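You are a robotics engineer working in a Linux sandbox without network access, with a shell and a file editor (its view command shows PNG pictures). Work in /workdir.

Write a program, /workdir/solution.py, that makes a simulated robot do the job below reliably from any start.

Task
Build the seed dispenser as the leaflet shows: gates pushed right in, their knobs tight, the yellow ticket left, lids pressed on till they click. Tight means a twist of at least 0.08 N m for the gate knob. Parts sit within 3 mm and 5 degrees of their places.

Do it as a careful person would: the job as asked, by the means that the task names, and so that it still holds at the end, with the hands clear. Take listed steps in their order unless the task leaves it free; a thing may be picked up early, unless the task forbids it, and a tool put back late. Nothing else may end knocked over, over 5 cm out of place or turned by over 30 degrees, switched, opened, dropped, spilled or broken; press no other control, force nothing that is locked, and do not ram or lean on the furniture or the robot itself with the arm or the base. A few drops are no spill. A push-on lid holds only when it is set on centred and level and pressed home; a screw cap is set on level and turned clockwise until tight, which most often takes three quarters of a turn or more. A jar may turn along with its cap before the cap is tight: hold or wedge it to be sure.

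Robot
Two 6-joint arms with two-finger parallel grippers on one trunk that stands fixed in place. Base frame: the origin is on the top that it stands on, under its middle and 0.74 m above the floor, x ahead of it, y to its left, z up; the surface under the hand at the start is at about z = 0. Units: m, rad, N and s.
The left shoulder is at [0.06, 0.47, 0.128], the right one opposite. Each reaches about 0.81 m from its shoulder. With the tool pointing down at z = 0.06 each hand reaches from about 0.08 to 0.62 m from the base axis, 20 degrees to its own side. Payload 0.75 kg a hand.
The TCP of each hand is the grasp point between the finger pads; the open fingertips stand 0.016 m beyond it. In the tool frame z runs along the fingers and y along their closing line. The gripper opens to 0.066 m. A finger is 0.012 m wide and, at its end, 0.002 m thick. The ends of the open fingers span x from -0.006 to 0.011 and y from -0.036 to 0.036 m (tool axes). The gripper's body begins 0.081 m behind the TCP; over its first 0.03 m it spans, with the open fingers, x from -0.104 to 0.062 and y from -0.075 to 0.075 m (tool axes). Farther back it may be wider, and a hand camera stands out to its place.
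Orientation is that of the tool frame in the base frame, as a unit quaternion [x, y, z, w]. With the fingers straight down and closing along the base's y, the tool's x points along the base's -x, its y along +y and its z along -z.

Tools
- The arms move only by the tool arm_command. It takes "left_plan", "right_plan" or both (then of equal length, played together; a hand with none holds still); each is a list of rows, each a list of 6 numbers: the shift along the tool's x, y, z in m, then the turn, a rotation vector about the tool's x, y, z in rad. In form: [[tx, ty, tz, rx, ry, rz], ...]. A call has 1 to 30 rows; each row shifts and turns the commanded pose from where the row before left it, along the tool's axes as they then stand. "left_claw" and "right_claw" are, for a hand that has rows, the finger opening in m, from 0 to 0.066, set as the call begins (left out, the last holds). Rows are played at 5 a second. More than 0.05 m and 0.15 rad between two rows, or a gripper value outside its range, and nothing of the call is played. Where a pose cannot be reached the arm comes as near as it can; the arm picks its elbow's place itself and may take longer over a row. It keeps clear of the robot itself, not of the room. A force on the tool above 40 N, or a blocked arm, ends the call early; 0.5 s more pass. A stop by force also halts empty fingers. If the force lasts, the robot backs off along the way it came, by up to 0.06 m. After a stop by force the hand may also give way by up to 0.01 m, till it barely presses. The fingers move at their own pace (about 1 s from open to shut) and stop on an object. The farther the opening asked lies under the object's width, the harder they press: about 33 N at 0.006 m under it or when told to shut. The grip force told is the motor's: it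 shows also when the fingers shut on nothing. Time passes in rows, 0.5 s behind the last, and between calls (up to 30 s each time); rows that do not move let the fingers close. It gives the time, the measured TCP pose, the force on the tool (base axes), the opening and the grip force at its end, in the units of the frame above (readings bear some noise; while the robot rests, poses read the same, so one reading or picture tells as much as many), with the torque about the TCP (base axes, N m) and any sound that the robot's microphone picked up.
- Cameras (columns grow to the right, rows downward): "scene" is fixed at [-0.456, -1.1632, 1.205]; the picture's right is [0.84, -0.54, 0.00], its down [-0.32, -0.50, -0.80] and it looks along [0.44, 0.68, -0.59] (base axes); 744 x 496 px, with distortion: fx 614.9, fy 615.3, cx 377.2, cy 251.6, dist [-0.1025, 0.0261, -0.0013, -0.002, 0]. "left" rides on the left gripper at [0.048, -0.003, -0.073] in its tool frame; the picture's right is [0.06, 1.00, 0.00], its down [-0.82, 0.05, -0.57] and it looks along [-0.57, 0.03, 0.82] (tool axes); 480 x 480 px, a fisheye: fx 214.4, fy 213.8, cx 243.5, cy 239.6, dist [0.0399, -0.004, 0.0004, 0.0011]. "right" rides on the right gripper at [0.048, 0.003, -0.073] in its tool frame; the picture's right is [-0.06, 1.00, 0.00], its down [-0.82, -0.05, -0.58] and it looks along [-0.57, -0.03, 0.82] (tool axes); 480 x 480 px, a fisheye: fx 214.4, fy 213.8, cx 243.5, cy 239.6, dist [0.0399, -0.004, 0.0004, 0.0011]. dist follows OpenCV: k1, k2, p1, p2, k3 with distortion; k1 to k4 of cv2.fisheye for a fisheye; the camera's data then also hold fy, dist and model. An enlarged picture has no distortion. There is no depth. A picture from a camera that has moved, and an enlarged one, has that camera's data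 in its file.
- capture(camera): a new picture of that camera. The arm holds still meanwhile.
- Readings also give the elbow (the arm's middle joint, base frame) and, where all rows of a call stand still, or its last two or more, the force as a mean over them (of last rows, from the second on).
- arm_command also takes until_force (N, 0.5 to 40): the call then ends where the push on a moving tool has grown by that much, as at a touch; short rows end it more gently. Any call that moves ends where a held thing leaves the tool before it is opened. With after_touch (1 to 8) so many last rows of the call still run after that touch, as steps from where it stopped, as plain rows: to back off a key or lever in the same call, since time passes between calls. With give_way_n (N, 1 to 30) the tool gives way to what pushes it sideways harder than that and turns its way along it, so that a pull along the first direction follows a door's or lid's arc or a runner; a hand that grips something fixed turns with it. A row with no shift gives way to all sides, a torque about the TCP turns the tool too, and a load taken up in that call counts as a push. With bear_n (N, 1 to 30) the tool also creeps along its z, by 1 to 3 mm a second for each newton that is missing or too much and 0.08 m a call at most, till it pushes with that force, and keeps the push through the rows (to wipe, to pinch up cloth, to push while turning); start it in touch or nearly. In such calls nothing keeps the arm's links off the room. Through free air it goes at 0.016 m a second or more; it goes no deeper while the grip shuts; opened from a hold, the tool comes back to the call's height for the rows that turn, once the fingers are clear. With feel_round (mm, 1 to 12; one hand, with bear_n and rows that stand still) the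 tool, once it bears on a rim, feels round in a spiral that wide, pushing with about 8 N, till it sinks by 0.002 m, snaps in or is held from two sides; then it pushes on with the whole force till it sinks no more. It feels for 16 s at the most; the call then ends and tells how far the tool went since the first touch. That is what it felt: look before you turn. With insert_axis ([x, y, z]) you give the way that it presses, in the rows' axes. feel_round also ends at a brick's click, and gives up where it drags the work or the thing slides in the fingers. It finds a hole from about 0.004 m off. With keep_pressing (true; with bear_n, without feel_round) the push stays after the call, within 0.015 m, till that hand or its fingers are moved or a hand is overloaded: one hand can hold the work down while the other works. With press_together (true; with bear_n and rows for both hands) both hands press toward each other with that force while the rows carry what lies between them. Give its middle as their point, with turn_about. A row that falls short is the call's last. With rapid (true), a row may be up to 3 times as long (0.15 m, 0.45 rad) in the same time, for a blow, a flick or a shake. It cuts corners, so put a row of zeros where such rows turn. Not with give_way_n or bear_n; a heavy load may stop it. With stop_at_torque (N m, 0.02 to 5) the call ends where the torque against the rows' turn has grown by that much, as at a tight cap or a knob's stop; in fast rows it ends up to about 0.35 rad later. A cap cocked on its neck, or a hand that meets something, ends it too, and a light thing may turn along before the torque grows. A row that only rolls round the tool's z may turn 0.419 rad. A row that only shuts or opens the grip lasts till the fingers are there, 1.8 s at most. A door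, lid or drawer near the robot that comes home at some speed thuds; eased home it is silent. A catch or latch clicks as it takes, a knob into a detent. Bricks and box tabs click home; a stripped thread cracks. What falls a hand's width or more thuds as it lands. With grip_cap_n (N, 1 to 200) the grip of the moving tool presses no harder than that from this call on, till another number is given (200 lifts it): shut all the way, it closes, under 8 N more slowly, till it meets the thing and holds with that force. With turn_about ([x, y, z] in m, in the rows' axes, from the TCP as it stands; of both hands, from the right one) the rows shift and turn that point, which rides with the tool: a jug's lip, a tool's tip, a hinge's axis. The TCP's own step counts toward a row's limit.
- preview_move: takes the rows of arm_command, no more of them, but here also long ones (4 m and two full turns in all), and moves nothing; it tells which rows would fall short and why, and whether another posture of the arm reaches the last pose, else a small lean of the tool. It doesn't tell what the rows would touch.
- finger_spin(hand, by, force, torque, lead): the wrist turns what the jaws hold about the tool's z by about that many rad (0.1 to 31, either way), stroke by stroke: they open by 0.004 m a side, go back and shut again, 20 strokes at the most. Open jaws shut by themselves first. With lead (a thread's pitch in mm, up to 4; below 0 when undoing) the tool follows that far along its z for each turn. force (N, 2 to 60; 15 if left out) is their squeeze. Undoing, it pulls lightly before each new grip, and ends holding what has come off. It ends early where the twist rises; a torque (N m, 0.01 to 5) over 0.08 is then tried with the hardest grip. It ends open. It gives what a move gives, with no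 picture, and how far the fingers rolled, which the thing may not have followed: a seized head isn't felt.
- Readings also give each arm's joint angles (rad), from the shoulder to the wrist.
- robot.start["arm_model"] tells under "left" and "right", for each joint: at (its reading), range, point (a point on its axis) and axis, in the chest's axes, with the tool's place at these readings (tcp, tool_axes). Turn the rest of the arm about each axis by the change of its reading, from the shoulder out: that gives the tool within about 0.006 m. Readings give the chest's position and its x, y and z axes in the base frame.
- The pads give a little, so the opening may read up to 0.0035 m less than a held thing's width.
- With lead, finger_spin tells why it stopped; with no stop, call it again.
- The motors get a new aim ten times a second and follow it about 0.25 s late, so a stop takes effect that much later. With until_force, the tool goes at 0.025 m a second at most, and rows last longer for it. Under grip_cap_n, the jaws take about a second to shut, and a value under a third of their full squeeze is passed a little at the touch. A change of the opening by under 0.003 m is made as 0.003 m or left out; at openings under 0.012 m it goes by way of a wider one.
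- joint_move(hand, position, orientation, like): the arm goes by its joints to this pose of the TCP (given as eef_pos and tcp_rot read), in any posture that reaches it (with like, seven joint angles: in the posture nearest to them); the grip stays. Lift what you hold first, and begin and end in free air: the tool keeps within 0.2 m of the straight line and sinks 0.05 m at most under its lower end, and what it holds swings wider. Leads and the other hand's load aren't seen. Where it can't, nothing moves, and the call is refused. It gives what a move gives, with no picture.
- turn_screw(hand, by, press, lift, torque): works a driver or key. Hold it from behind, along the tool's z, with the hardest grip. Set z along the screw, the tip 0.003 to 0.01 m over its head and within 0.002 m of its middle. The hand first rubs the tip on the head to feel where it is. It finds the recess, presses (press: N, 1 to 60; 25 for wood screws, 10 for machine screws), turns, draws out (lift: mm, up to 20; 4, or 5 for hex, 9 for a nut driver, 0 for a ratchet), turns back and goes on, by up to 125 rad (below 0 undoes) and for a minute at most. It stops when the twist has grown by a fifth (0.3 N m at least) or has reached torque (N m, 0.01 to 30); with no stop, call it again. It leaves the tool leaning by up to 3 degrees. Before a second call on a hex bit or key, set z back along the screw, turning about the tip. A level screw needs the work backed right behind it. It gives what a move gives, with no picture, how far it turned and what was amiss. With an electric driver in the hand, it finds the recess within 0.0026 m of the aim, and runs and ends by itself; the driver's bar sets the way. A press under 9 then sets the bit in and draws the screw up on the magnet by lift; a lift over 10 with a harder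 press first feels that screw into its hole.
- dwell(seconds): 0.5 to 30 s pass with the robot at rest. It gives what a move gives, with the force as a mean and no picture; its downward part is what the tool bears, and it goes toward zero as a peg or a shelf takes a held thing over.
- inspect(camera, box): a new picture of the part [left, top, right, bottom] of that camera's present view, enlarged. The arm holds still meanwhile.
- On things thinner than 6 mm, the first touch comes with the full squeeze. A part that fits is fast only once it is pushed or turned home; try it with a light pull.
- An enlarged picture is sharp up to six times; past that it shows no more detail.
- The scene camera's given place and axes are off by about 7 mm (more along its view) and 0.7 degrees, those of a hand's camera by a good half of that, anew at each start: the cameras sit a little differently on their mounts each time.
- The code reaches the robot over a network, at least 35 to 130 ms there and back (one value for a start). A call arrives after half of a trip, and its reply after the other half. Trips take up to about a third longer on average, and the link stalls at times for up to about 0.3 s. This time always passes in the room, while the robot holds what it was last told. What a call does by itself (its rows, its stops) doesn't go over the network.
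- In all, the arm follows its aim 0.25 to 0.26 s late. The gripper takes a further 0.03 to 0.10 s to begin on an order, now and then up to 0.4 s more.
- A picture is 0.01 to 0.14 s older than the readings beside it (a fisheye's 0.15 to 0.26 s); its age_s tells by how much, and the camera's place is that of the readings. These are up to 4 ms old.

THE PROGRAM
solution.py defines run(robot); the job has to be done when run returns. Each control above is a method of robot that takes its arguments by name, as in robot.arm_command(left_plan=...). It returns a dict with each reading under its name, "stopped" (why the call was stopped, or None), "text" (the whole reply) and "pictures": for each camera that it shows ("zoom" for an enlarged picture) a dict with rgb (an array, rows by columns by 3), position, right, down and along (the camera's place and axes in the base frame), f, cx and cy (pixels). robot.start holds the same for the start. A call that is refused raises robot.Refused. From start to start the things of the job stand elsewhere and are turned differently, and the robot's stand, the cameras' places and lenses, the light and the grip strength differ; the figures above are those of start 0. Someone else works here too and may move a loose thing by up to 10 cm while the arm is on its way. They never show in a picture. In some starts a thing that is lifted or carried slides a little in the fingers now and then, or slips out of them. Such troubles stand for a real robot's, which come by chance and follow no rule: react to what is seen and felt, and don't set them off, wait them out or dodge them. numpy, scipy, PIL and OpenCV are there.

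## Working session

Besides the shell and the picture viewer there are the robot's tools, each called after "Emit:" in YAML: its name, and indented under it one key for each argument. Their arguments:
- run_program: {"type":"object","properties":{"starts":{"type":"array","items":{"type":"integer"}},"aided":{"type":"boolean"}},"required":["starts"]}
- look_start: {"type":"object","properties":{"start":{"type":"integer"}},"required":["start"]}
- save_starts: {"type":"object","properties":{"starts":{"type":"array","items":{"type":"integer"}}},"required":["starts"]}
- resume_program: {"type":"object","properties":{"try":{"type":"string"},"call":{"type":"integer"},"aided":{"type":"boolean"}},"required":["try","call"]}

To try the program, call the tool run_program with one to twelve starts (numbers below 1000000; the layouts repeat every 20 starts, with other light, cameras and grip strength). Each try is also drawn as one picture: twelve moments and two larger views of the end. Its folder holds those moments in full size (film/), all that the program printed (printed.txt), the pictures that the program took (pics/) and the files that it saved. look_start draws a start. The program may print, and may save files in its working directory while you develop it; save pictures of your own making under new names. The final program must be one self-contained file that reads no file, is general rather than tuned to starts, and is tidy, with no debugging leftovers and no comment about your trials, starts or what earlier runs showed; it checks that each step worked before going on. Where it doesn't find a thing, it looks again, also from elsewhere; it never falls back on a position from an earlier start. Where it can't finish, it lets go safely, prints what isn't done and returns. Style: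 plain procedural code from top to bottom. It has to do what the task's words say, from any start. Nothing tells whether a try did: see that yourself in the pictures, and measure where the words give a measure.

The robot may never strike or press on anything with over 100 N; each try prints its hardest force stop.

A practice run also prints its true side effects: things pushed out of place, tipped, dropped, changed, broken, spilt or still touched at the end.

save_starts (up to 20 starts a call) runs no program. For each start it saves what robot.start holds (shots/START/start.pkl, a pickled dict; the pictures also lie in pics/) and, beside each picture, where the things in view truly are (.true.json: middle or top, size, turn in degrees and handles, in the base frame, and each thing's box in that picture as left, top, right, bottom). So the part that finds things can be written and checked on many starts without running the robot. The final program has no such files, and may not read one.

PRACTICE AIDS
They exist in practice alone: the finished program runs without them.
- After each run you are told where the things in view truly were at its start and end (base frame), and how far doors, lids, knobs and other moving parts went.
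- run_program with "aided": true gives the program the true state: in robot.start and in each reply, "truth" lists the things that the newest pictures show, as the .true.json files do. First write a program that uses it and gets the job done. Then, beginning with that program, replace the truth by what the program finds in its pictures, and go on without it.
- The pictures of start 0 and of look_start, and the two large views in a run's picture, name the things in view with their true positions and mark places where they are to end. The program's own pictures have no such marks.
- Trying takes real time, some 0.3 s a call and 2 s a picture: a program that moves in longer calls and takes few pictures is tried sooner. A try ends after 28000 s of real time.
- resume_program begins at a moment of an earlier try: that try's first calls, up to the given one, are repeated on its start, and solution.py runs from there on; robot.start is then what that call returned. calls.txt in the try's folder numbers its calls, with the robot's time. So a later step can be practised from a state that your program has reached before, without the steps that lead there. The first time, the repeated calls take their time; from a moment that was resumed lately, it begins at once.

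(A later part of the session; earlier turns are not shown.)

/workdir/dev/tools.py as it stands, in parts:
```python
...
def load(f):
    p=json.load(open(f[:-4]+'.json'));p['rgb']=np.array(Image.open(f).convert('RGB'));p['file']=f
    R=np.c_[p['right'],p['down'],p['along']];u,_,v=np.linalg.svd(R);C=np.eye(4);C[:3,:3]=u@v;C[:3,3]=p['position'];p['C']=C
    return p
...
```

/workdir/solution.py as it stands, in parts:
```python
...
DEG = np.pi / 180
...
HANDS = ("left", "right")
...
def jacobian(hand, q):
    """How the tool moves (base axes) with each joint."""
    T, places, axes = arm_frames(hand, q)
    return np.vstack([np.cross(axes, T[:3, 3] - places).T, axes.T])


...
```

```bash
cd /workdir; cat dev/z_dev.py dev/exp2.py dev/mock.py dev/build.sh dev/ov.sh dev/pfit.py; ls runs runs/010_start1 runs/010_start1/pics | head -120; cat shots/1/pics/000_scene.true.json | head -c 3500
```

```text
# ================================================================ dev instrumentation
import time, pickle, os, traceback
from PIL import Image
np.set_printoptions(precision=2,suppress=True,linewidth=200)
DEV=SimpleNamespace(calls=0,shots=[],t0=time.time(),cpu0=time.process_time(),moves=[],n=0,verbose=False)
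U6=np.array([1e3,1e3,1e3,1/DEG,1/DEG,1/DEG])
class Counted:
    def __init__(s,r): s.r=r; s.start=r.start; s.Refused=r.Refused
    def __getattr__(s,k):
        f=getattr(s.r,k)
        def g(**a):
            DEV.calls+=1; r=f(**a)
            if k!='inspect':
                extra=[l for l in r['text'].split('\n') if not l.startswith(('clock','left_','right_','chest','left joints','right joints','truth'))]
                if extra: log('   >',k,' | '.join(extra)[:400])
            return r
        return g
def log(*a): print('[%d %.0fs]'%(DEV.calls,state.reply['clock'] if hasattr(state,'reply') else 0),*a,flush=True)
def show(T): return np.r_[T[:3,3]*1e3,Rotation.from_matrix(T[:3,:3]).as_euler('ZYX',degrees=True)[::-1]]
def draw(view,model,T,label,prior=None):
    im=(255*(view['rgb']/255.)**.75).astype(np.uint8)[::-1,::-1].copy()
    C=where(view['hand']+' camera') if 'eye0' not in view else view['eye0']
    for P,col in ((prior,(0,255,255)),(T,(255,0,0))):
        if P is None: continue
        s=sight(view,model,inv(C)@P)
        for x,y in np.round(479-s['uv']).astype(int)[::1 if P is T else 4]: im[y,x]=col
    cv2.putText(im,label,(3,14),0,.45,(255,0,255),1)
    DEV.n+=1;os.makedirs('ov',exist_ok=True);Image.fromarray(im).save('ov/%04d_%d.jpg'%(DEV.n,DEV.calls),quality=92)
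_accept=accept
def accept(view,name,found,floor,centre):
    d=untwist(inv(where(name))@found['pose']);sd=np.sqrt(np.diag(relative(name,view['hand']+' camera')[1]))
    log('  accept #%d'%DEV.n,view['hand'][0],name,'m=%.2f n=%d'%(found['match'],found['count']),'d',(d*U6).round(1),'sd',(sd*U6).round(1))
    _accept(view,name,found,floor,centre)
_sense=sense
def sense(view,names,*a,**k):
    DEV.last=None;m=_sense(view,names,*a,**k)
    if m is None or m<=GOOD_MATCH: log('  NO MATCH #%d'%DEV.n,view['hand'][0],names,m)
    return m
_fit_in=fit_in
def fit_in(view,model,T,cov,blockers):
    f=_fit_in(view,model,T,cov,blockers)
    if not getattr(DEV,'quiet',0): draw(view,model,f['pose'],'%d %s m=%.2f n=%d'%(DEV.n+1,view['hand'],f['match'],f['count']),T)
    return f
_guesses=guesses
def guesses(view,model,*a):
    DEV.quiet=1;r=_guesses(view,model,*a);DEV.quiet=0
    log('  guesses',['%.2f/%.1f@%d,%d,%d'%(f['match'],f['share'],*show(f['pose'])[[0,1,5]]) for f in r])
    if r: draw(view,model,r[0]['pose'],'%d sweep %.2f'%(DEV.n+1,r[0]['match']))
    return r
_send=send
def send(hand,path,*a,**k):
    q0=state.q[hand];_send(hand,path,*a,**k);DEV.moves.append((DEV.calls,hand,q0,state.q[hand],state.aim[hand],state.reply[hand+'_force'],state.reply[hand+'_moment']))
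def report():
    for n in state.slot:
        if n=='probe': continue
        v=state.value[n];sd=np.sqrt(np.diag(state.cov)[state.slot[n]])
        if v.ndim==1: print('  ',n.ljust(14),v/DEG,sd/DEG)
        else: print('  ',n.ljust(14),str(state.parent[n]).ljust(9),show(v).round(1),(sd*U6).round(1))
def checkpoint(tag):
    os.makedirs('ck',exist_ok=True)
    pickle.dump({k:v for k,v in vars(state).items() if k!='robot'},open('ck/%d.pkl'%DEV.calls,'wb'))
    log('CHECKPOINT',tag,'call',DEV.calls,'real %.0f cpu %.0f'%(time.time()-DEV.t0,time.process_time()-DEV.cpu0))
def restore(robot,path):
    vars(state).update(pickle.load(open(path,'rb')));state.robot=robot;DEV.calls=int(os.path.basename(path)[:-4]);note(robot.start)
def finish():
    pickle.dump(DEV.moves,open('moves.pkl','wb'));log('END real %.0f cpu %.0f'%(time.time()-DEV.t0,time.process_time()-DEV.cpu0))
def run(robot):
    robot=Counted(robot);start_beliefs(robot);refresh()
    try:
        survey();checkpoint('survey');report()
        for hand,name in(('right','spout 1'),('left','foot')):
            park(other_hand(hand))
            for yaw in(-130,-60,0,40):
                if hand=='right': yaw=-yaw
                T=pointing(*(where(name)[:3,3]+[-.04,0,.2]),yaw,5)
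                if joints_to(hand,T) is None: continue
                travel(hand,T);anchor(photograph(hand,np.array(slab(*where(name)[:2,3],.3,.3,0,.02)),0))
        for h in HANDS: print(h,show(state.value[h+' fingers']),np.sqrt(np.diag(state.cov)[state.slot[h+' fingers']])*U6)
    except Exception: traceback.print_exc()
    finish()
# kinematic stand-in for the robot, to test the planning offline
import sys,pickle,json,traceback,time
sys.path.insert(0,'/workdir')
import numpy as np
import solution as S
from solution import *
class Mock:
    class Refused(Exception): pass
    def __init__(s,n):
        s.start=pickle.load(open('/workdir/shots/%d/start.pkl'%n,'rb'));s.q={h:read_joints(s.start,h) for h in HANDS};s.T={h:tool_at(h,s.q[h]) for h in HANDS};s.o={h:.066 for h in HANDS};s.t=0;s.calls=0;s.pics=0
    def reply(s):
        r={'stopped':None,'text':'','clock':s.t}
        for h in HANDS:
            q=joints_for(h,s.T[h]);q=s.q[h] if q is None else q;s.q[h]=q
            r.update({h+'_joint angles':np.insert(q,2,0),h+'_eef_pos':s.T[h][:3,3],h+'_opening':s.o[h],h+'_force':[0,0,0],h+'_moment':[0,0,0]})
        return r
    def arm_command(s,**a):
        s.calls+=1;s.t+=.6
        for h in HANDS:
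            assert len(a.get(h+'_plan',[]))<=30
            for row in a.get(h+'_plan',[]):
                assert np.linalg.norm(row[:3])<.05 and np.linalg.norm(row[3:])<.15,row
                s.T[h]=s.T[h]@twist(np.array(row));s.t+=.2
            if h+'_claw' in a: s.o[h]=a[h+'_claw']
        return s.reply()
    def inspect(s,camera,box):
        s.pics+=1;assert box[2]>box[0] and box[3]>box[1]
        return {'pictures':{'zoom':dict(rgb=np.full((480,480,3),100,np.uint8),f=400,cx=240,cy=400)}}
#!/bin/bash
# build.sh [dev files...]
cd /workdir/src; cat [a-y]_*.py $(for f in "$@"; do echo /workdir/dev/$f; done) > /workdir/solution.py
#!/bin/bash
# ov.sh run cols scale n1 n2 ...
r=$(ls -d /workdir/runs/$1*|head -1); c=$2; s=$3; shift 3; rm -f /tmp/a.png
python /workdir/dev/mont.py /tmp/a.png $c $s $(for n in "$@"; do ls $r/ov/$(printf %04d $n)_*; done)
from tools import *; from models0 import *; from edge import *
import pickle
def pfit(name,obs,fixed=(),iters=((3,2),(2,1.5),(2,1),(1.2,1),(1,.7),(.8,.5),(.7,.5),(.7,.3)),save=True):
    par=dict(PAR[name]);keys=[k for k in par if k not in fixed]
    for width,damp in iters:
        m=model(name,par,1.5);src=m['source']
        def pts(pp):
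            s,c=solids(name,pp);ev=[np.array(x,float)*MM for x in s+c]
            return np.array([ev[k][i]*(1-t)+ev[k][j]*t for k,i,j,t in src])
        dP=np.array([(pts({**par,k:par[k]+.01})-m['points'])/.01 for k in keys]).reshape(len(keys),len(src),3)
        n=len(keys)+6*len(obs);H=np.zeros((n,n));g=np.zeros(n);ms=[]
        for o,(v,T) in enumerate(obs):
            s=sight(v,m,T)
            st,of=edges_along(v,s['uv'],s['normal'],9);val=st*np.exp(-.5*(of/width)**2);b=val.argmax(1);r=of[np.arange(len(b)),b];w=val.max(1)*s['weight']/width**2*min(1,100/len(b))
            J=np.zeros((len(b),n));J[:,:len(keys)]=np.einsum('knd,nd->nk',dP[:,s['index']],s['J'][:,:3]);J[:,len(keys)+6*o:][:,:6]=s['J']
            H+=J.T@(J*w[:,None]);g+=J.T@(w*r);ms.append((st*np.exp(-.5*of**2)).max(1).mean())
        H+=np.diag(np.r_[np.ones(len(keys))/damp**2,np.tile([1/.005**2]*3+[1/.02**2]*3,len(obs))])
        d=np.linalg.solve(H,g);sd=np.sqrt(np.diag(np.linalg.inv(H)))
        for i,k in enumerate(keys): par[k]+=d[i]
        for o in range(len(obs)): obs[o][1]=obs[o][1]@twist(d[len(keys)+6*o:][:6])
    print(name,' '.join('%s=%.1f%s'%(k,par[k],'?' if sd[i]>.2 else '') for i,k in enumerate(keys)),np.round(ms,2))
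    PAR[name]=par
    if save:
        allp=json.load(open('/workdir/dev/par.json')) if os.path.exists('/workdir/dev/par.json') else {}
        allp[name]=par;json.dump(allp,open('/workdir/dev/par.json','w'))
    return obs
def init(name,files,W,reach=0.035,turn=8):
    obs=[];m=model(name)
    for f in files:
        v=prepare(load(f));v['eye']=v['C'];scene=v['rgb'].shape[1]>480
        c=spread((3,3,6),(.6,.6,2)) if scene else spread((3,3,6),(3,3,2))
        r=max([fit([v],m,T,c) for T in sweep(v,m,W,reach,turn,most=3)],key=lambda r:r['match']);r=fit([v],m,r['pose'],c*.3);obs.append([v,inv(v['C'])@r['pose']])
    return obs
runs:
002_start1
003_start1
004_start1
005_start1
006_start1
007_start1
008_start1
009_start1
010_start1

runs/010_start1:
calls.txt
ck
film
film.png
moves.pkl
ov
pics
printed.txt
solution.py

runs/010_start1/pics:
000_left.json
000_left.png
000_right.json
000_right.png
000_scene.json
000_scene.png
004_zoom.json
004_zoom.png
008_zoom.json
008_zoom.png
015_zoom.json
015_zoom.png
018_zoom.json
018_zoom.png
023_zoom.json
023_zoom.png
024_zoom.json
024_zoom.png
027_zoom.json
027_zoom.png
028_zoom.json
028_zoom.png
031_zoom.json
031_zoom.png
032_zoom.json
032_zoom.png
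035_zoom.json
035_zoom.png
036_zoom.json
036_zoom.png
038_zoom.json
038_zoom.png
039_zoom.json
039_zoom.png
042_zoom.json
042_zoom.png
043_zoom.json
043_zoom.png
044_zoom.json
044_zoom.png
048_zoom.json
048_zoom.png
050_zoom.json
050_zoom.png
051_zoom.json
051_zoom.png
052_zoom.json
052_zoom.png
055_zoom.json
055_zoom.png
056_zoom.json
056_zoom.png
057_zoom.json
057_zoom.png
059_zoom.json
059_zoom.png
060_zoom.json
060_zoom.png
063_zoom.json
063_zoom.png
064_zoom.json
064_zoom.png
065_zoom.json
065_zoom.png
067_zoom.json
067_zoom.png
068_zoom.json
068_zoom.png
069_zoom.json
069_zoom.png
070_zoom.json
070_zoom.png
071_zoom.json
071_zoom.png
074_zoom.json
074_zoom.png
075_zoom.json
075_zoom.png
076_zoom.json
076_zoom.png
077_zoom.json
077_zoom.png
078_zoom.json
078_zoom.png
079_zoom.json
079_zoom.png
081_zoom.json
081_zoom.png
084_zoom.json
084_zoom.png
086_zoom.json
086_zoom.png
087_zoom.json
087_zoom.png
088_zoom.json
088_zoom.png
091_zoom.json
{"time_s": 0.0, "things": [{"name": "dispenser foot", "centre": [0.421, 0.105, 0.018], "size": [0.2, 0.14, 0.036], "yaw": -88.0, "tilt": 0, "foot_top_z": [0.0, 0.036], "box": [332, 234, 406, 322]}, {"name": "bin bracket", "centre": [0.247, 0.308, 0.024], "size": [0.188, 0.098, 0.048], "yaw": -114.0, "tilt": 0, "foot_top_z": [0.0, 0.048], "box": [251, 217, 297, 290]}, {"name": "spill pan", "centre": [0.415, 0.282, 0.009], "size": [0.14, 0.1, 0.018], "yaw": 0.0, "tilt": 0, "foot_top_z": [0.0, 0.018], "box": [304, 205, 374, 257]}, {"name": "spill grid", "centre": [0.6, 0.226, 0.007], "size": [0.133, 0.093, 0.013], "yaw": -109.0, "tilt": 0, "foot_top_z": [0.0, 0.013], "box": [388, 192, 423, 228]}, {"name": "side panel", "centre": [0.451, 0.434, 0.062], "size": [0.012, 0.09, 0.112], "yaw": -67.0, "tilt": 0, "foot_top_z": [0.006, 0.118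], "box": [304, 164, 325, 198]}, {"name": "spout housing", "centre": [0.361, -0.05, 0.032], "size": [0.056, 0.066, 0.064], "yaw": -80.0, "tilt": 0, "foot_top_z": [0.0, 0.064], "box": [380, 307, 406, 350]}, {"name": "slide gate", "centre": [0.273, 0.138, 0.014], "size": [0.04, 0.098, 0.027], "yaw": -105.0, "tilt": 0, "foot_top_z": [0.0, 0.027], "box": [296, 284, 342, 310]}, {"name": "seed hopper", "centre": [0.489, -0.049, 0.058], "size": [0.058, 0.085, 0.115], "yaw": -91.0, "tilt": 0, "foot_top_z": [0.0, 0.115], "box": [444, 260, 480, 320]}, {"name": "hopper pane", "centre": [0.449, -0.253, 0.037], "size": [0.051, 0.003, 0.062], "yaw": -86.0, "tilt": 2, "foot_top_z": [0.006, 0.068], "box": [491, 367, 518, 400]}, {"name": "chia price ticket", "centre": [0.37, -0.258, 0.029], "size": [0.043, 0.003, 0.045], "yaw": -86.0, "tilt": 0, "foot_top_z": [0.006, 0.051], "box": [464, 397, 485, 424]}, {"name": "side panel", "centre": [0.469, 0.39, 0.062], "size": [0.012, 0.09, 0.112], "yaw": -67.0, "tilt": 0, "foot_top_z": [0.006, 0.118], "box": [321, 160, 345, 205]}, {"name": "spout housing", "centre": [0.367, -0.147, 0.032], "size": [0.056, 0.066, 0.064], "yaw": -98.0, "tilt": 0, "foot_top_z": [0.0, 0.064], "box": [445, 347, 457, 377]}, {"name": "slide gate", "centre": [0.268, 0.064, 0.014], "size": [0.04, 0.098, 0.027], "yaw": -90.0, "tilt": 0, "foot_top_z": [0.0, 0.027], "box": [311, 306, 357, 339]}, {"name": "seed hopper", "centre": [0.469, -0.141, 0.058], "size": [0.058, 0.085, 0.115], "yaw": -96.0, "tilt": 0, "foot_top_z": [0.0, 0.115], "box": [450, 294, 506, 354]}, {"name": "hopper pane", "centre": [0.489, -0.25, 0.037], "size": [0.051, 0.003, 0.062], "yaw": -86.0, "tilt": 2, "foot_top_z": [0.006, 0.068], "box": [505, 354, 533, 387]}, {"name": "flax price ticket", "centre": [0.41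, -0.256, 0.029], "size": [0.043, 0.003, 0.045], "yaw": -86.0, "tilt": 0, "foot_top_z": [0.006, 0.051], "box": [478, 384, 501, 411]}]}
```

View /workdir/start0/pics/000_scene.png

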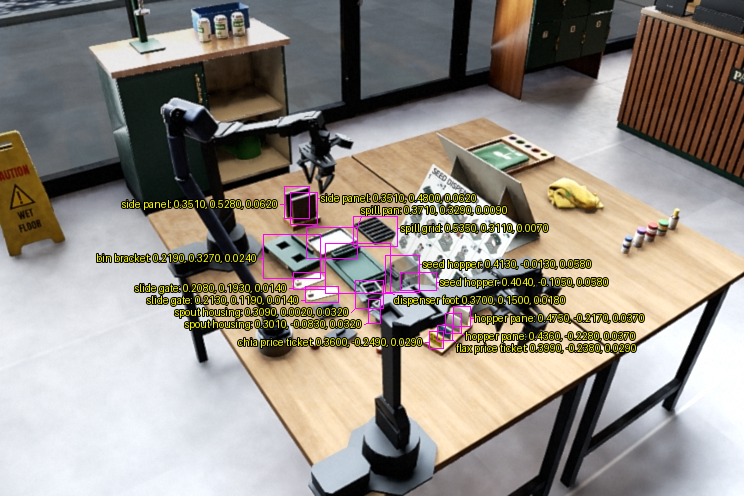

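```bash
cd /workdir; ls pics runs/002_start1/pics runs/003_start1/pics runs/004_start1/pics | grep -v json | head -100; cat dev/tools.py dev/mont.py; cat dev/models0.py | head -60; cat dev/par.json
```

```text
pics:

runs/002_start1/pics:
000_left.png
000_right.png
000_scene.png

runs/003_start1/pics:
000_left.png
000_right.png
000_scene.png
001_zoom.png
002_zoom.png
003_zoom.png
004_zoom.png
005_zoom.png
006_zoom.png

runs/004_start1/pics:
000_left.png
000_right.png
000_scene.png
011_scene.png
012_zoom.png
013_zoom.png
014_zoom.png
015_zoom.png
016_zoom.png
017_zoom.png
018_zoom.png
import json,glob,sys
from PIL import Image
from geom import *
np.set_printoptions(precision=3,suppress=True,linewidth=200)
def load(f):
    p=json.load(open(f[:-4]+'.json'));p['rgb']=np.array(Image.open(f).convert('RGB'));p['file']=f
    R=np.c_[p['right'],p['down'],p['along']];u,_,v=np.linalg.svd(R);C=np.eye(4);C[:3,:3]=u@v;C[:3,3]=p['position'];p['C']=C
    return p
def proj(p,X): return X[...,:2]/X[...,2:]*p['f']+[p['cx'],p['cy']]
def overlay(p,items,scale=2,crop=True,gamma=0.75,rot=None):
    im=(255*(p['rgb']/255.)**gamma).astype(np.uint8)
    im=cv2.resize(im,None,fx=scale,fy=scale,interpolation=cv2.INTER_CUBIC);allp=[]
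    for m,T in items:
        v=~hidden(m['points'],inv(T)[:3,3],m['opaque']);uv=(proj(p,carry(T,m['points'][v]))+.5)*scale-.5;allp.append(uv)
        for x,y in np.round(uv).astype(int):
            if 0<=x<im.shape[1] and 0<=y<im.shape[0]: im[y,x]=(255,0,0); im[y,max(x-1,0)]=(255,0,0)
    if crop:
        a=np.vstack(allp);lo=np.maximum(a.min(0)-25,0).astype(int);hi=np.maximum(a.max(0)+25,lo+10).astype(int);im=im[lo[1]:hi[1],lo[0]:hi[0]]
    if rot or (rot is None and p['rgb'].shape[1]==480): im=im[::-1,::-1]
    return np.ascontiguousarray(im)
def sheet(ims,out,cols=3,size=520):
    M=np.zeros((size*((len(ims)+cols-1)//cols),size*cols,3),np.uint8)
    for k,i in enumerate(ims):
        if not i.size: continue
        s=size/max(i.shape[:2]);i=cv2.resize(i,(int(i.shape[1]*s),int(i.shape[0]*s)),interpolation=cv2.INTER_AREA if s<1 else cv2.INTER_LINEAR)
        M[size*(k//cols):,size*(k%cols):][:i.shape[0],:i.shape[1]]=i
    Image.fromarray(M).save(out)
def back(p,uv,z):
    d=p['C'][:3,:3]@np.r_[(np.array(uv,float)-[p['cx'],p['cy']])/p['f'],1];return p['C'][:3,3]+d*(z-p['C'][2,3])/d[2]
import sys
from PIL import Image, ImageDraw
def mont(files,out,cols=2,scale=1.0,rot=False):
    ims=[Image.open(f).convert('RGB') for f in files]
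    if rot: ims=[i.rotate(180) for i in ims]
    ims=[i.resize((int(i.width*scale),int(i.height*scale)),Image.LANCZOS) for i in ims]
    w=max(i.width for i in ims);h=max(i.height for i in ims)
    M=Image.new('RGB',(w*cols,h*((len(ims)+cols-1)//cols)))
    for k,i in enumerate(ims):
        ImageDraw.Draw(i).text((3,3),files[k].split('/')[-1],fill=(255,0,255))
        M.paste(i,(w*(k%cols),h*(k//cols)))
    M.save(out)
if __name__=='__main__':
    mont(sys.argv[4:],sys.argv[1],int(sys.argv[2]),abs(float(sys.argv[3])),float(sys.argv[3])<0)
from geom import *
from types import SimpleNamespace as NS
def foot(p):
    return [slab(0,0,140,200,0,p.h)]+frame(p.sx,p.sy,p.so,p.sw,p.si,p.sj,p.h,36,p.bv)+frame(p.sx,-p.sy,p.so,p.sw,p.si,p.sj,p.h,36,p.bv)+frame(p.rx,0,p.ro,p.rw,p.ri,p.rj,p.h,p.rh),[]
def panel(p): return [slab(0,0,90,12,0,112)],[]
def pan(p): return frame(0,0,100,140,p.i,p.j,0,18)+[slab(0,0,100,140,0,p.f)],[]
def grid(p): return frame(0,0,93,133,p.i,p.j,0,13)+[slab(0,k*p.pitch,93,p.b,0,p.bh) for k in(-2,-1,0,1,2)],[]
def bracket(p):
    s=[box(-49,p.h0,-94,94,p.d0,p.d1),box(p.h1,49,-94,94,p.d0,p.d1),box(-49,49,-p.y0,p.y0,p.d0,p.d1)]
    for k in(-1,1): s+=[box(-49,49,k*p.y1,k*94,p.d0,p.d1),box(-49,49,k*p.e,k*94,0,p.d1)]
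    return s+[box(p.l0,p.l1,-p.ly,p.ly,p.d1,48)],[]
def spout(p):
    s=frame(0,0,p.t,p.t,p.h,p.h,0,p.z1)+frame(0,0,p.c,p.c,p.ci,p.ci,p.z4,64,p.bv)+frame(0,0,56,56,p.h,p.h,p.z3,p.z4)
    s+=frame(0,0,56,56,p.h,p.h,p.z1,p.z2)+[box(-38,-28,-28,28,p.z1,p.z2),box(p.stop,28,-28,28,p.z2,p.z3)]
    for k in(-1,1): s+=[prism([(-38,k*28),(-38,k*p.m),(p.mx,k*p.g),(28,k*p.g),(28,k*28)],p.z2,p.z3)]
    return s,[]
def gate(p):
    o=[(-49,-p.a),(-49,p.a),(p.ax,20),(p.bx,20),(49,p.b),(49,-p.b),(p.bx,-20),(p.ax,-20)]
    return [prism(o,0,p.t),slab(p.px,0,p.pw,p.pv,p.t,p.ph),prism([(p.px+p.r*np.cos(a),p.r*np.sin(a)) for a in np.arange(6)*np.pi/3],p.ph,27)],[]
def hopper(p):
    x0=p.x1-p.L
    s=frame(p.kx,0,p.ko,p.kw,p.ki,p.kj,p.kz0,p.kz1,p.kb)+[slab(p.kx,0,p.ko,p.kw,p.kz0,p.kz0+2)]
    for k in(-1,1):
        for m in(-1,1):
            s+=[[(p.cx+m*a,k*y,z) for a,z in[(p.g,p.cz0),(p.go,p.cz0),(p.go,p.cz1),(p.go-p.ct,p.cz1),(p.g,p.cz2)] for y in(p.cy,p.W/2-p.w)]]
    c=frame(p.x1-p.L/2,0,p.L,p.W,p.L-2*p.w,p.W-2*p.w,p.zb,115)+frame(0,0,p.n,p.n,p.n-2*p.w,p.n-2*p.w,0,p.zn)
    return s,c
def pane(p): return [slab(0,0,p.t,51,0,62)],[]
def ticket(p): return [slab(0,0,p.t,43,0,45)],[]
def lid(p): return [slab(0,0,p.a,p.b,p.z0,p.z1),slab(0,0,p.pa,p.pb,0,p.z0),slab(0,0,p.ha,p.hb,p.z1,p.z2)],[]
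def knob(p): return [prism([(p.r*np.cos(a),p.r*np.sin(a)) for a in np.arange(12)*np.pi/6],0,p.h)],[]
def prack(p): return frame(0,0,p.a,p.b,91,61,0,p.h)+[slab(0,0,p.a,35,0,p.h)],[]
def rack(p): return [slab(0,0,p.a,p.b,0,p.h)],[]
PAR=dict(foot=dict(bv=1,h=12,sx=0,sy=84,so=100,sw=22,si=92,sj=14,rx=0,ro=109,rw=149,ri=103,rj=143,rh=17),panel={},pan=dict(i=95,j=135,f=2),grid=dict(i=85,j=125,pitch=21,b=4,bh=13),
 bracket=dict(h0=-18,h1=20,y0=21,y1=59,d0=14,d1=32,e=74,l0=40,l1=45,ly=60),
 spout=dict(t=36,h=30,z1=34,z2=38,z3=44,z4=49,c=50,cy=50,bv=1,ci=43,cj=43,stop=25,m=24,mx=-32,g=21),
 gate=dict(a=10,ax=-39,bx=45,b=17,t=4,px=-35,pw=16,pv=16,ph=17,r=3),
 hopper=dict(x1=37,L=74,W=58,w=2,kx=-43,ko=10,kw=51,ki=4.3,kj=44.5,kz0=94,kz1=107,kb=1,cx=-26,g=2.1,go=4.6,ct=1,cz0=40,cz1=105,cz2=102,cy=23,zb=36,n=41,zn=15),
 pane=dict(t=3),ticket=dict(t=3),lid=dict(a=78,b=58,z0=6,z1=10,pa=70,pb=52,ha=34,hb=8,z2=24),knob=dict(r=13,h=20),prack=dict(a=110,b=80,h=20),rack=dict(a=150,b=65,h=16))
import os,json
if os.path.exists('/workdir/dev/par.json'):
    for k,v in json.load(open('/workdir/dev/par.json')).items(): PAR[k].update(v)
def solids(n,par=None): return globals()[n](NS(**(par or PAR[n])))
def model(n,par=None,spacing=2.0):
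    s,c=solids(n,par); return build_model(s,c,spacing)
def prack(p): return [slab(0,0,p.a,p.b,0,p.h),slab(0,24,90,p.t,6,118),slab(0,-24,90,p.t,6,118)],[]
def finger(p,s,o):
    def sec(z,xa,xb,ya,yb): return [(x,s*(o/2+y),z) for x in(xa,xb) for y in(ya,yb)]
    return sec(16,p.x0,p.x1,0,p.t)+sec(-36,p.X0,p.X1,p.Y0,p.Y1)
def fingers(p,o): return [finger(p,1,o),finger(p,-1,o)],[]
def f66(p): return fingers(p,66)
def f45(p): return fingers(p,45)
def f25(p): return fingers(p,25)
PAR['prack']=dict(a=104,b=76,h=24,t=12)
{"foot": {"bv": 0.8689166273901107, "h": 11.994044961082203, "sx": 0.4057600864981192, "sy": 85.37680783057316, "so": 99.78859875077289, "sw": 20.77141382537081, "si": 91.49544719487878, "sj": 12.198518060685235, "rx": -0.6502208516100395, "ro": 105.82589275264803, "rw": 147.4047826379852, "ri": 104.41345183272915, "rj": 142.15943257598008, "rh": 17.34778424126131}, "bracket": {"h0": -18.8, "h1": 18.8, "y0": 26.3, "y1": 63.7, "d0": 16, "d1": 32, "e": 74.6, "l0": 41, "l1": 45, "ly": 59}, "pan": {"i": 95.6, "j": 135.6, "f": 2}, "grid": {"i": 85.5, "j": 126, "pitch": 21.2, "b": 4, "bh": 13}, "gate": {"a": 11.94880249652294, "ax": -39.10136024256232, "bx": 46.272559159118956, "b": 16.720333738245035, "t": 3.6380867538655215, "px": -36.062494895165145, "pw": 15.740442711840958, "pv": 15.39114377670339, "ph": 16.84372775487301, "r": 2.975416035710598}, "spout": {"t": 35.83622353274114, "h": 28.03103513020329, "z1": 36.228601310678286, "z2": 39.53577599576458, "z3": 45.21754394445601, "z4": 49.05061726127972, "c": 48.994872858822404, "cy": 49.10000000000178, "bv": 1.029984037496262, "ci": 40.58939303305476, "cj": 42.000000000001776, "stop": 25.000000000001776, "m": 22.979360218398188, "mx": -34.03738281441771, "g": 20.300010482863122}, "lid": {"a": 76, "b": 58, "z0":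 6.611571895771423, "z1": 8.80858516533437, "pa": 68.0305522564606, "pb": 50.13940993413051, "ha": 30.308090328975734, "hb": 6.825589398510489, "z2": 23.091255048009234}, "hopper": {"x1": 37.94033220333311, "L": 76.01505012294288, "W": 58, "w": 3.0596650262919223, "kx": -42.58578669188265, "ko": 9.909947647717715, "kw": 49.948803455452015, "ki": 5.2014087432946265, "kj": 45.377819773023134, "kz0": 88.4344848265151, "kz1": 103.97078981978001, "kb": -0.08936399222404362, "cx": -22.05543319366462, "g": 1.925227483946451, "go": 4.899503914414016, "ct": 1.0038079584345945, "cz0": 39.98673879212787, "cz1": 106.97026144614212, "cz2": 105.00591125607325, "cy": 21.982114709266305, "zb": 39.825117999228006, "n": 40.05478178523066, "zn": 15.765138851723304}, "rack": {"a": 151.254526721251, "b": 64.89761760245595, "h": 15.68555158966502}}
```

```bash
cd /workdir; python dev/mont.py /tmp/a.png 2 1 runs/003_start1/pics/00[1-6]_zoom.png; python dev/mont.py /tmp/b.png 3 -1.2 runs/004_start1/pics/01[2-8]_zoom.png; ls runs/005_start1/pics | grep png | tr '\n' ' '
```

```text
000_left.png 000_right.png 000_scene.png 006_zoom.png 007_zoom.png 008_zoom.png 009_zoom.png 010_zoom.png 011_zoom.png 012_zoom.png 013_zoom.png 014_zoom.png 015_zoom.png 016_zoom.png 018_zoom.png 021_zoom.png 023_zoom.png 025_zoom.png 028_zoom.png 030_zoom.png 032_zoom.png 035_zoom.png 037_zoom.png 039_zoom.png 042_zoom.png 044_zoom.png 046_zoom.png 049_zoom.png 051_zoom.png 053_zoom.png 056_zoom.png 058_zoom.png 062_zoom.png 064_zoom.png 066_zoom.png 069_zoom.png 071_zoom.png 073_zoom.png 076_zoom.png 078_zoom.png 080_zoom.png 083_zoom.png 085_zoom.png 087_zoom.png 089_zoom.png 092_zoom.png 094_zoom.png 096_zoom.png 
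```

View /tmp/b.png

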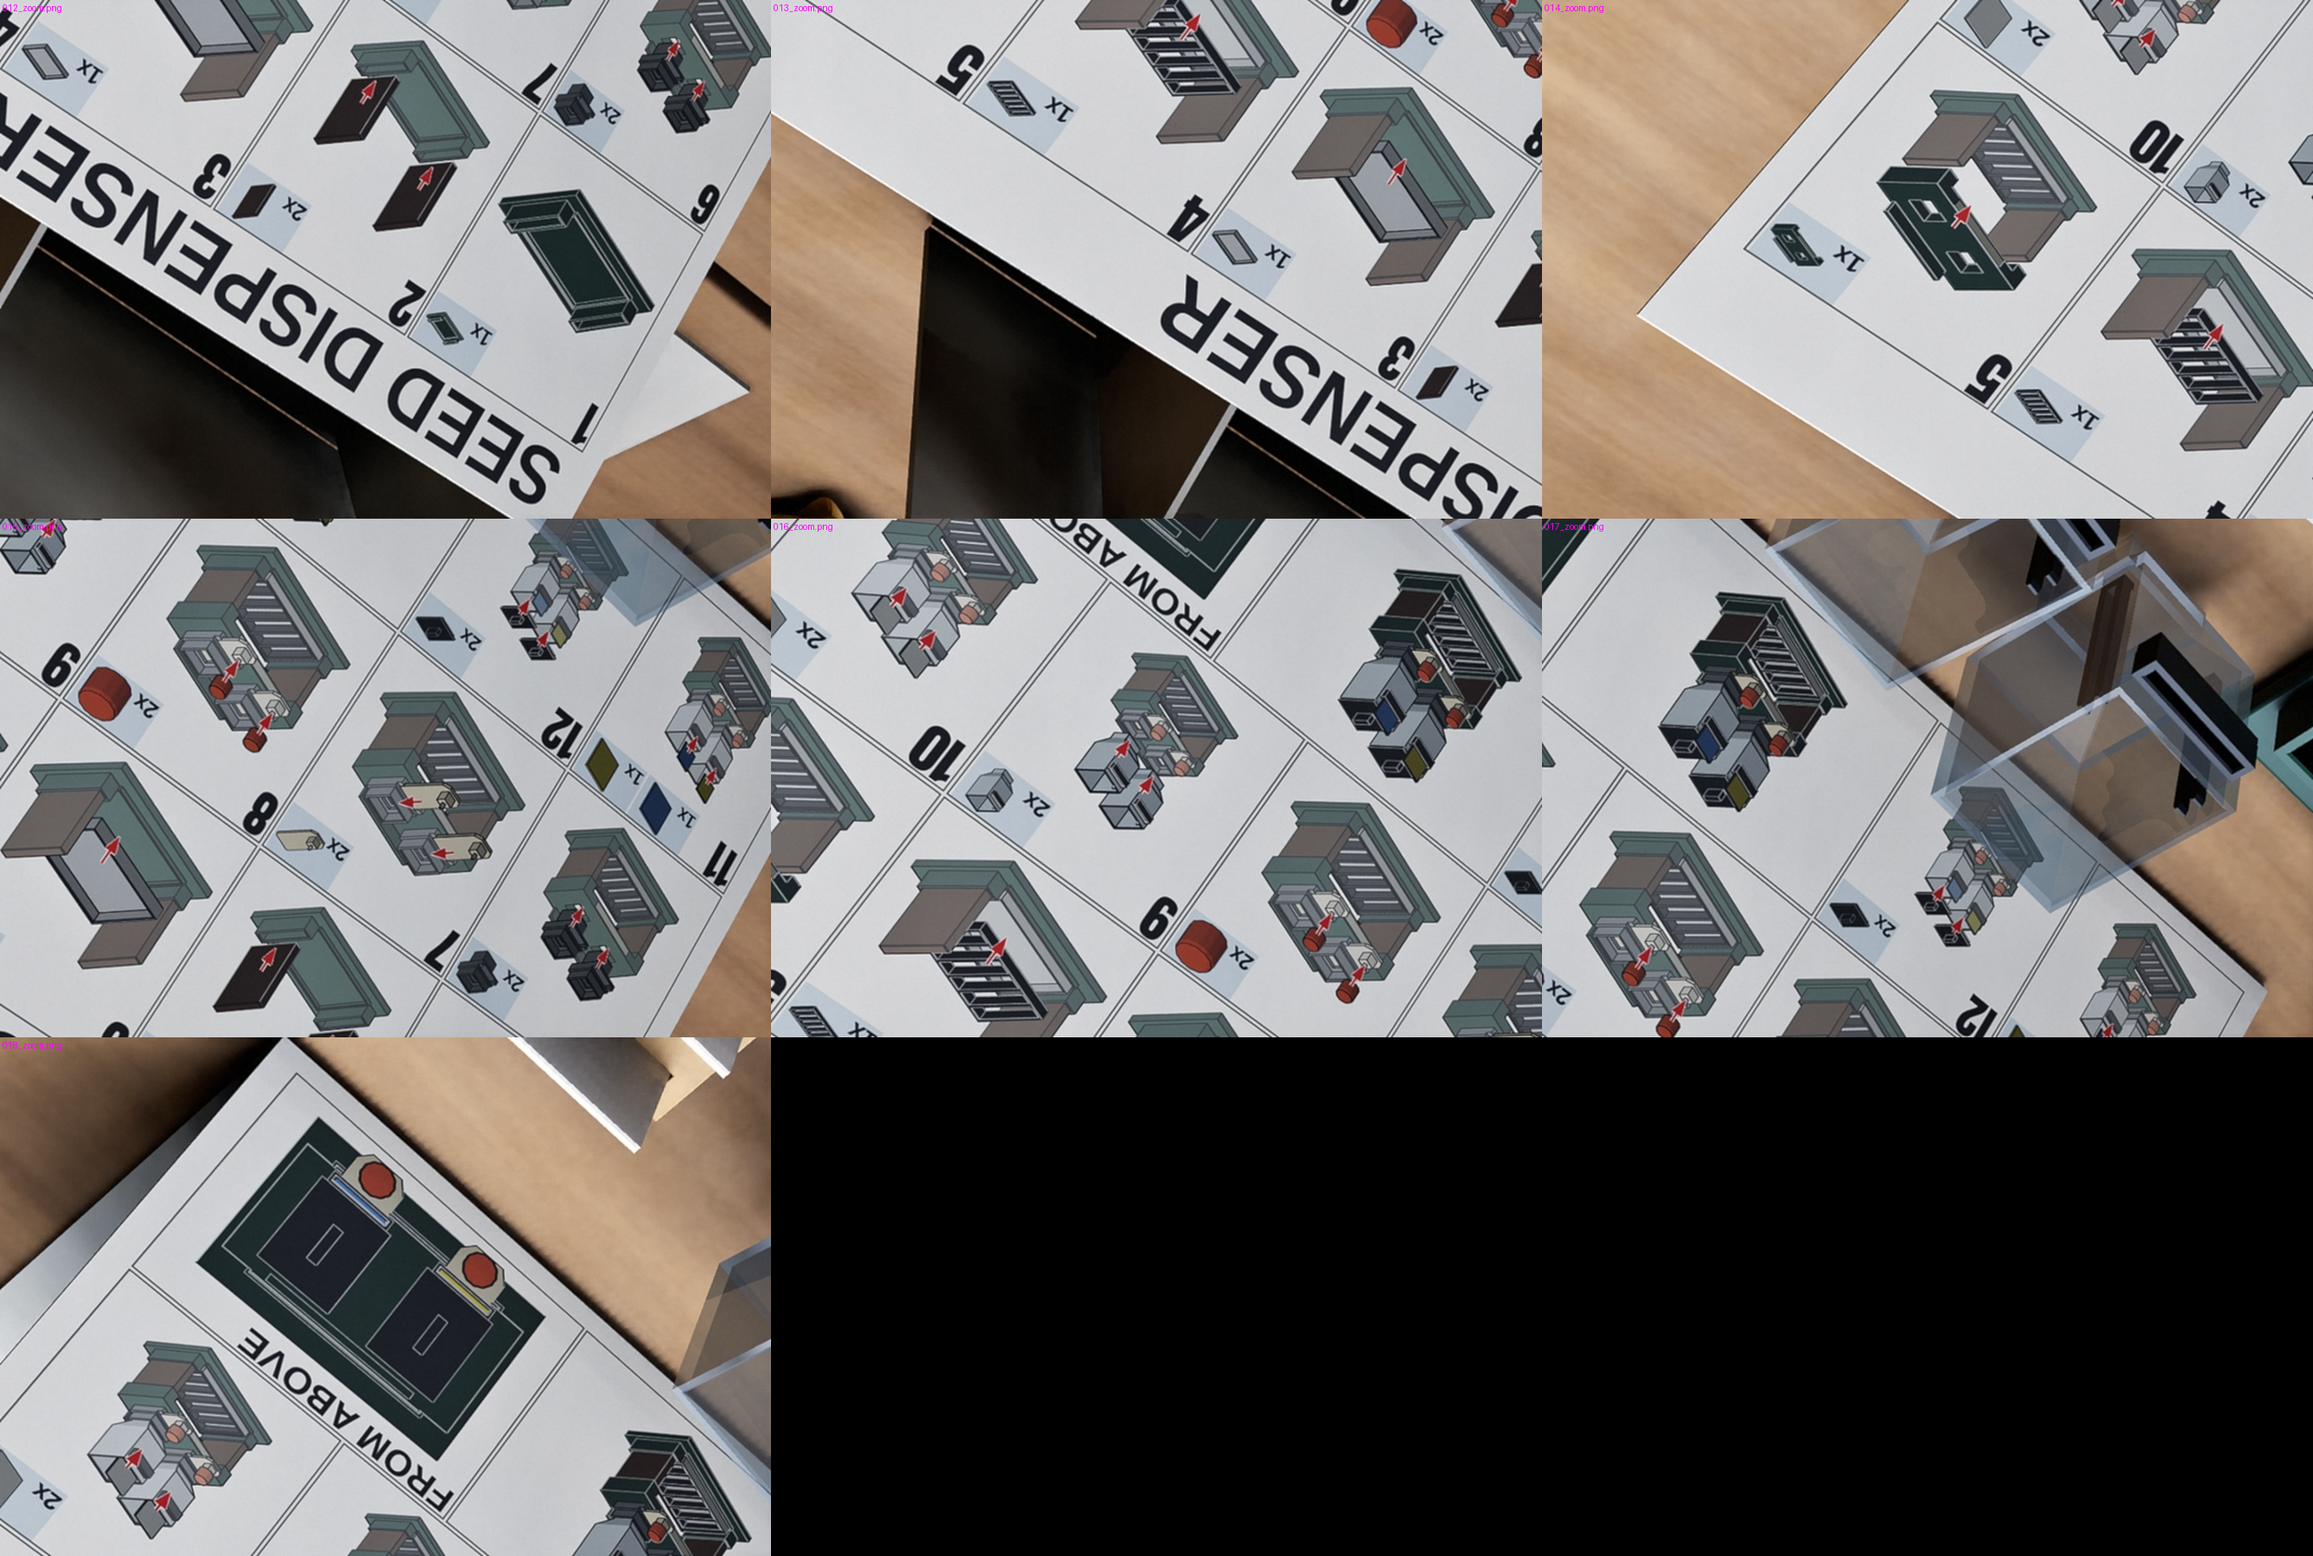

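```bash
cd /workdir; ls runs/*/moves.pkl runs/010_start1/ck; ls runs/009_start1 runs/008_start1 runs/007_start1; cat > /tmp/k.py <<'E'
import sys,pickle;sys.path.insert(0,'/workdir')
from solution import *
M=pickle.load(open('/workdir/runs/010_start1/moves.pkl','rb'));print(len(M))
for h in HANDS:
    E=[];Tq=[]
    for c,hand,q0,q,aim,F,Mo in M:
        if hand==h: E.append(aim-q);Tq.append(jacobian(h,q).T@np.r_[F,Mo])
    E=np.array(E);Tq=np.array(Tq)
    for j in range(6):
        A=np.c_[E[:,j],np.ones(len(E))];x=np.linalg.lstsq(A,Tq[:,j],rcond=None)[0]
        print(h,j,'k %.1f off %.2f res %.3f sdT %.3f sdE %.2f'%(x[0],x[1],np.std(A@x-Tq[:,j]),Tq[:,j].std(),E[:,j].std()/DEG))
E
python /tmp/k.py; tail -c 1500 runs/008_start1/printed.txt
```

```text
runs/009_start1/moves.pkl
runs/010_start1/moves.pkl

runs/010_start1/ck:
76.pkl
runs/007_start1:
calls.txt
film
film.png
pics
printed.txt
solution.py

runs/008_start1:
calls.txt
film
film.png
log.pkl
pics
printed.txt
solution.py

runs/009_start1:
calls.txt
film
film.png
moves.pkl
pics
printed.txt
solution.py
40
left 0 k -0.3 off 0.06 res 0.154 sdT 0.154 sdE 0.30
left 1 k 17.0 off 0.15 res 0.322 sdT 0.343 sdE 0.40
left 2 k -228.2 off -1.12 res 0.747 sdT 1.248 sdE 0.25
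left 3 k 0.0 off 0.03 res 0.082 sdT 0.082 sdE 0.34
left 4 k -48.8 off -0.00 res 0.870 sdT 0.902 sdE 0.28
left 5 k 2.0 off -0.01 res 0.021 sdT 0.023 sdE 0.28
right 0 k -0.6 off 0.00 res 0.150 sdT 0.150 sdE 0.32
right 1 k 13.3 off 0.06 res 0.360 sdT 0.377 sdE 0.48
right 2 k -85.1 off -0.76 res 1.194 sdT 1.289 sdE 0.33
right 3 k -6.2 off -0.03 res 0.083 sdT 0.092 sdE 0.37
right 4 k -47.1 off -0.16 res 0.821 sdT 0.860 sdE 0.31
right 5 k 0.9 off -0.00 res 0.015 sdT 0.017 sdE 0.37
t: [-0.11, -0.06, -0.01]
left_opening: 0.0
left_gripper_force: 25.5
left_joint angles: [0.778, 0.628, 0.0, 1.316, -0.002, 1.192, 0.78]
left_elbow: [0.22, 0.3119, 0.3361]
right_eef_pos: [0.2976, -0.4005, 0.259]
right_tcp_rot: [-0.002, 1.0, 0.009, 0.001]
right_force: [-1.3, -0.1, -0.1]
right_moment: [-0.03, -0.01, 0.02]
right_opening: 0.066
right_gripper_force: 0.1
right_joint angles: [0.271, -0.368, 0.0, 1.841, 0.017, 1.663, 0.269]
right_elbow: [0.01, -0.484, 0.4291]
left joints allow a turn about the tool's z of: [3.84, -2.269]
chest position: [-0.0002, 0.0002, 0.1279]
chest axes: [[1.0, 0.0, 0.0], [0.0, 1.0, 0.0], [0.0, 0.0, 1.0]]
stopped in row 13 (left hand): the force on the tool changed by as much as was asked; the commanded pose now lies on the row's line, as far along as the tool got
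still 230.1 [0.4195, 0.1155, 0.0268] [3.6, -4.0, 1.9] [0.01, 0.09, -0.02] None
up20 231.1 [0.4163, 0.1187, 0.0351] [-0.3, -0.4, -3.4] [-0.1, -0.07, -0.03] None
bear 234.6 [0.4202, 0.1148, 0.0268] [-2.0, 1.8, 6.5] [-0.01, 0.01, -0.03] None
clock: 234.6
left_eef_pos: [0.4202, 0.1148, 0.0268]
left_tcp_rot: [0.0, 1.0, -0.004, 0.004]
left_force: [-2.0, 1.8, 6.5]
left_mean force: [0.25, -0.31, 4.38]
left_moment: [-0.01, 0.01, -0.03]
left_opening: 0.0
left_gripper_force: 25.7
left_joint angles: [0.778, 0.627, 0.0, 1.318, -0.002, 1.187, 0.77
still 236.0 [0.4202, 0.1148, 0.0269] [-2.1, 1.5, 6.1] [0.04, 0.0, -0.05] None
up20 236.9 [0.4159, 0.1189, 0.0292] [0.2, 0.1, -3.2] [-0.11, -0.05, -0.01] None
```

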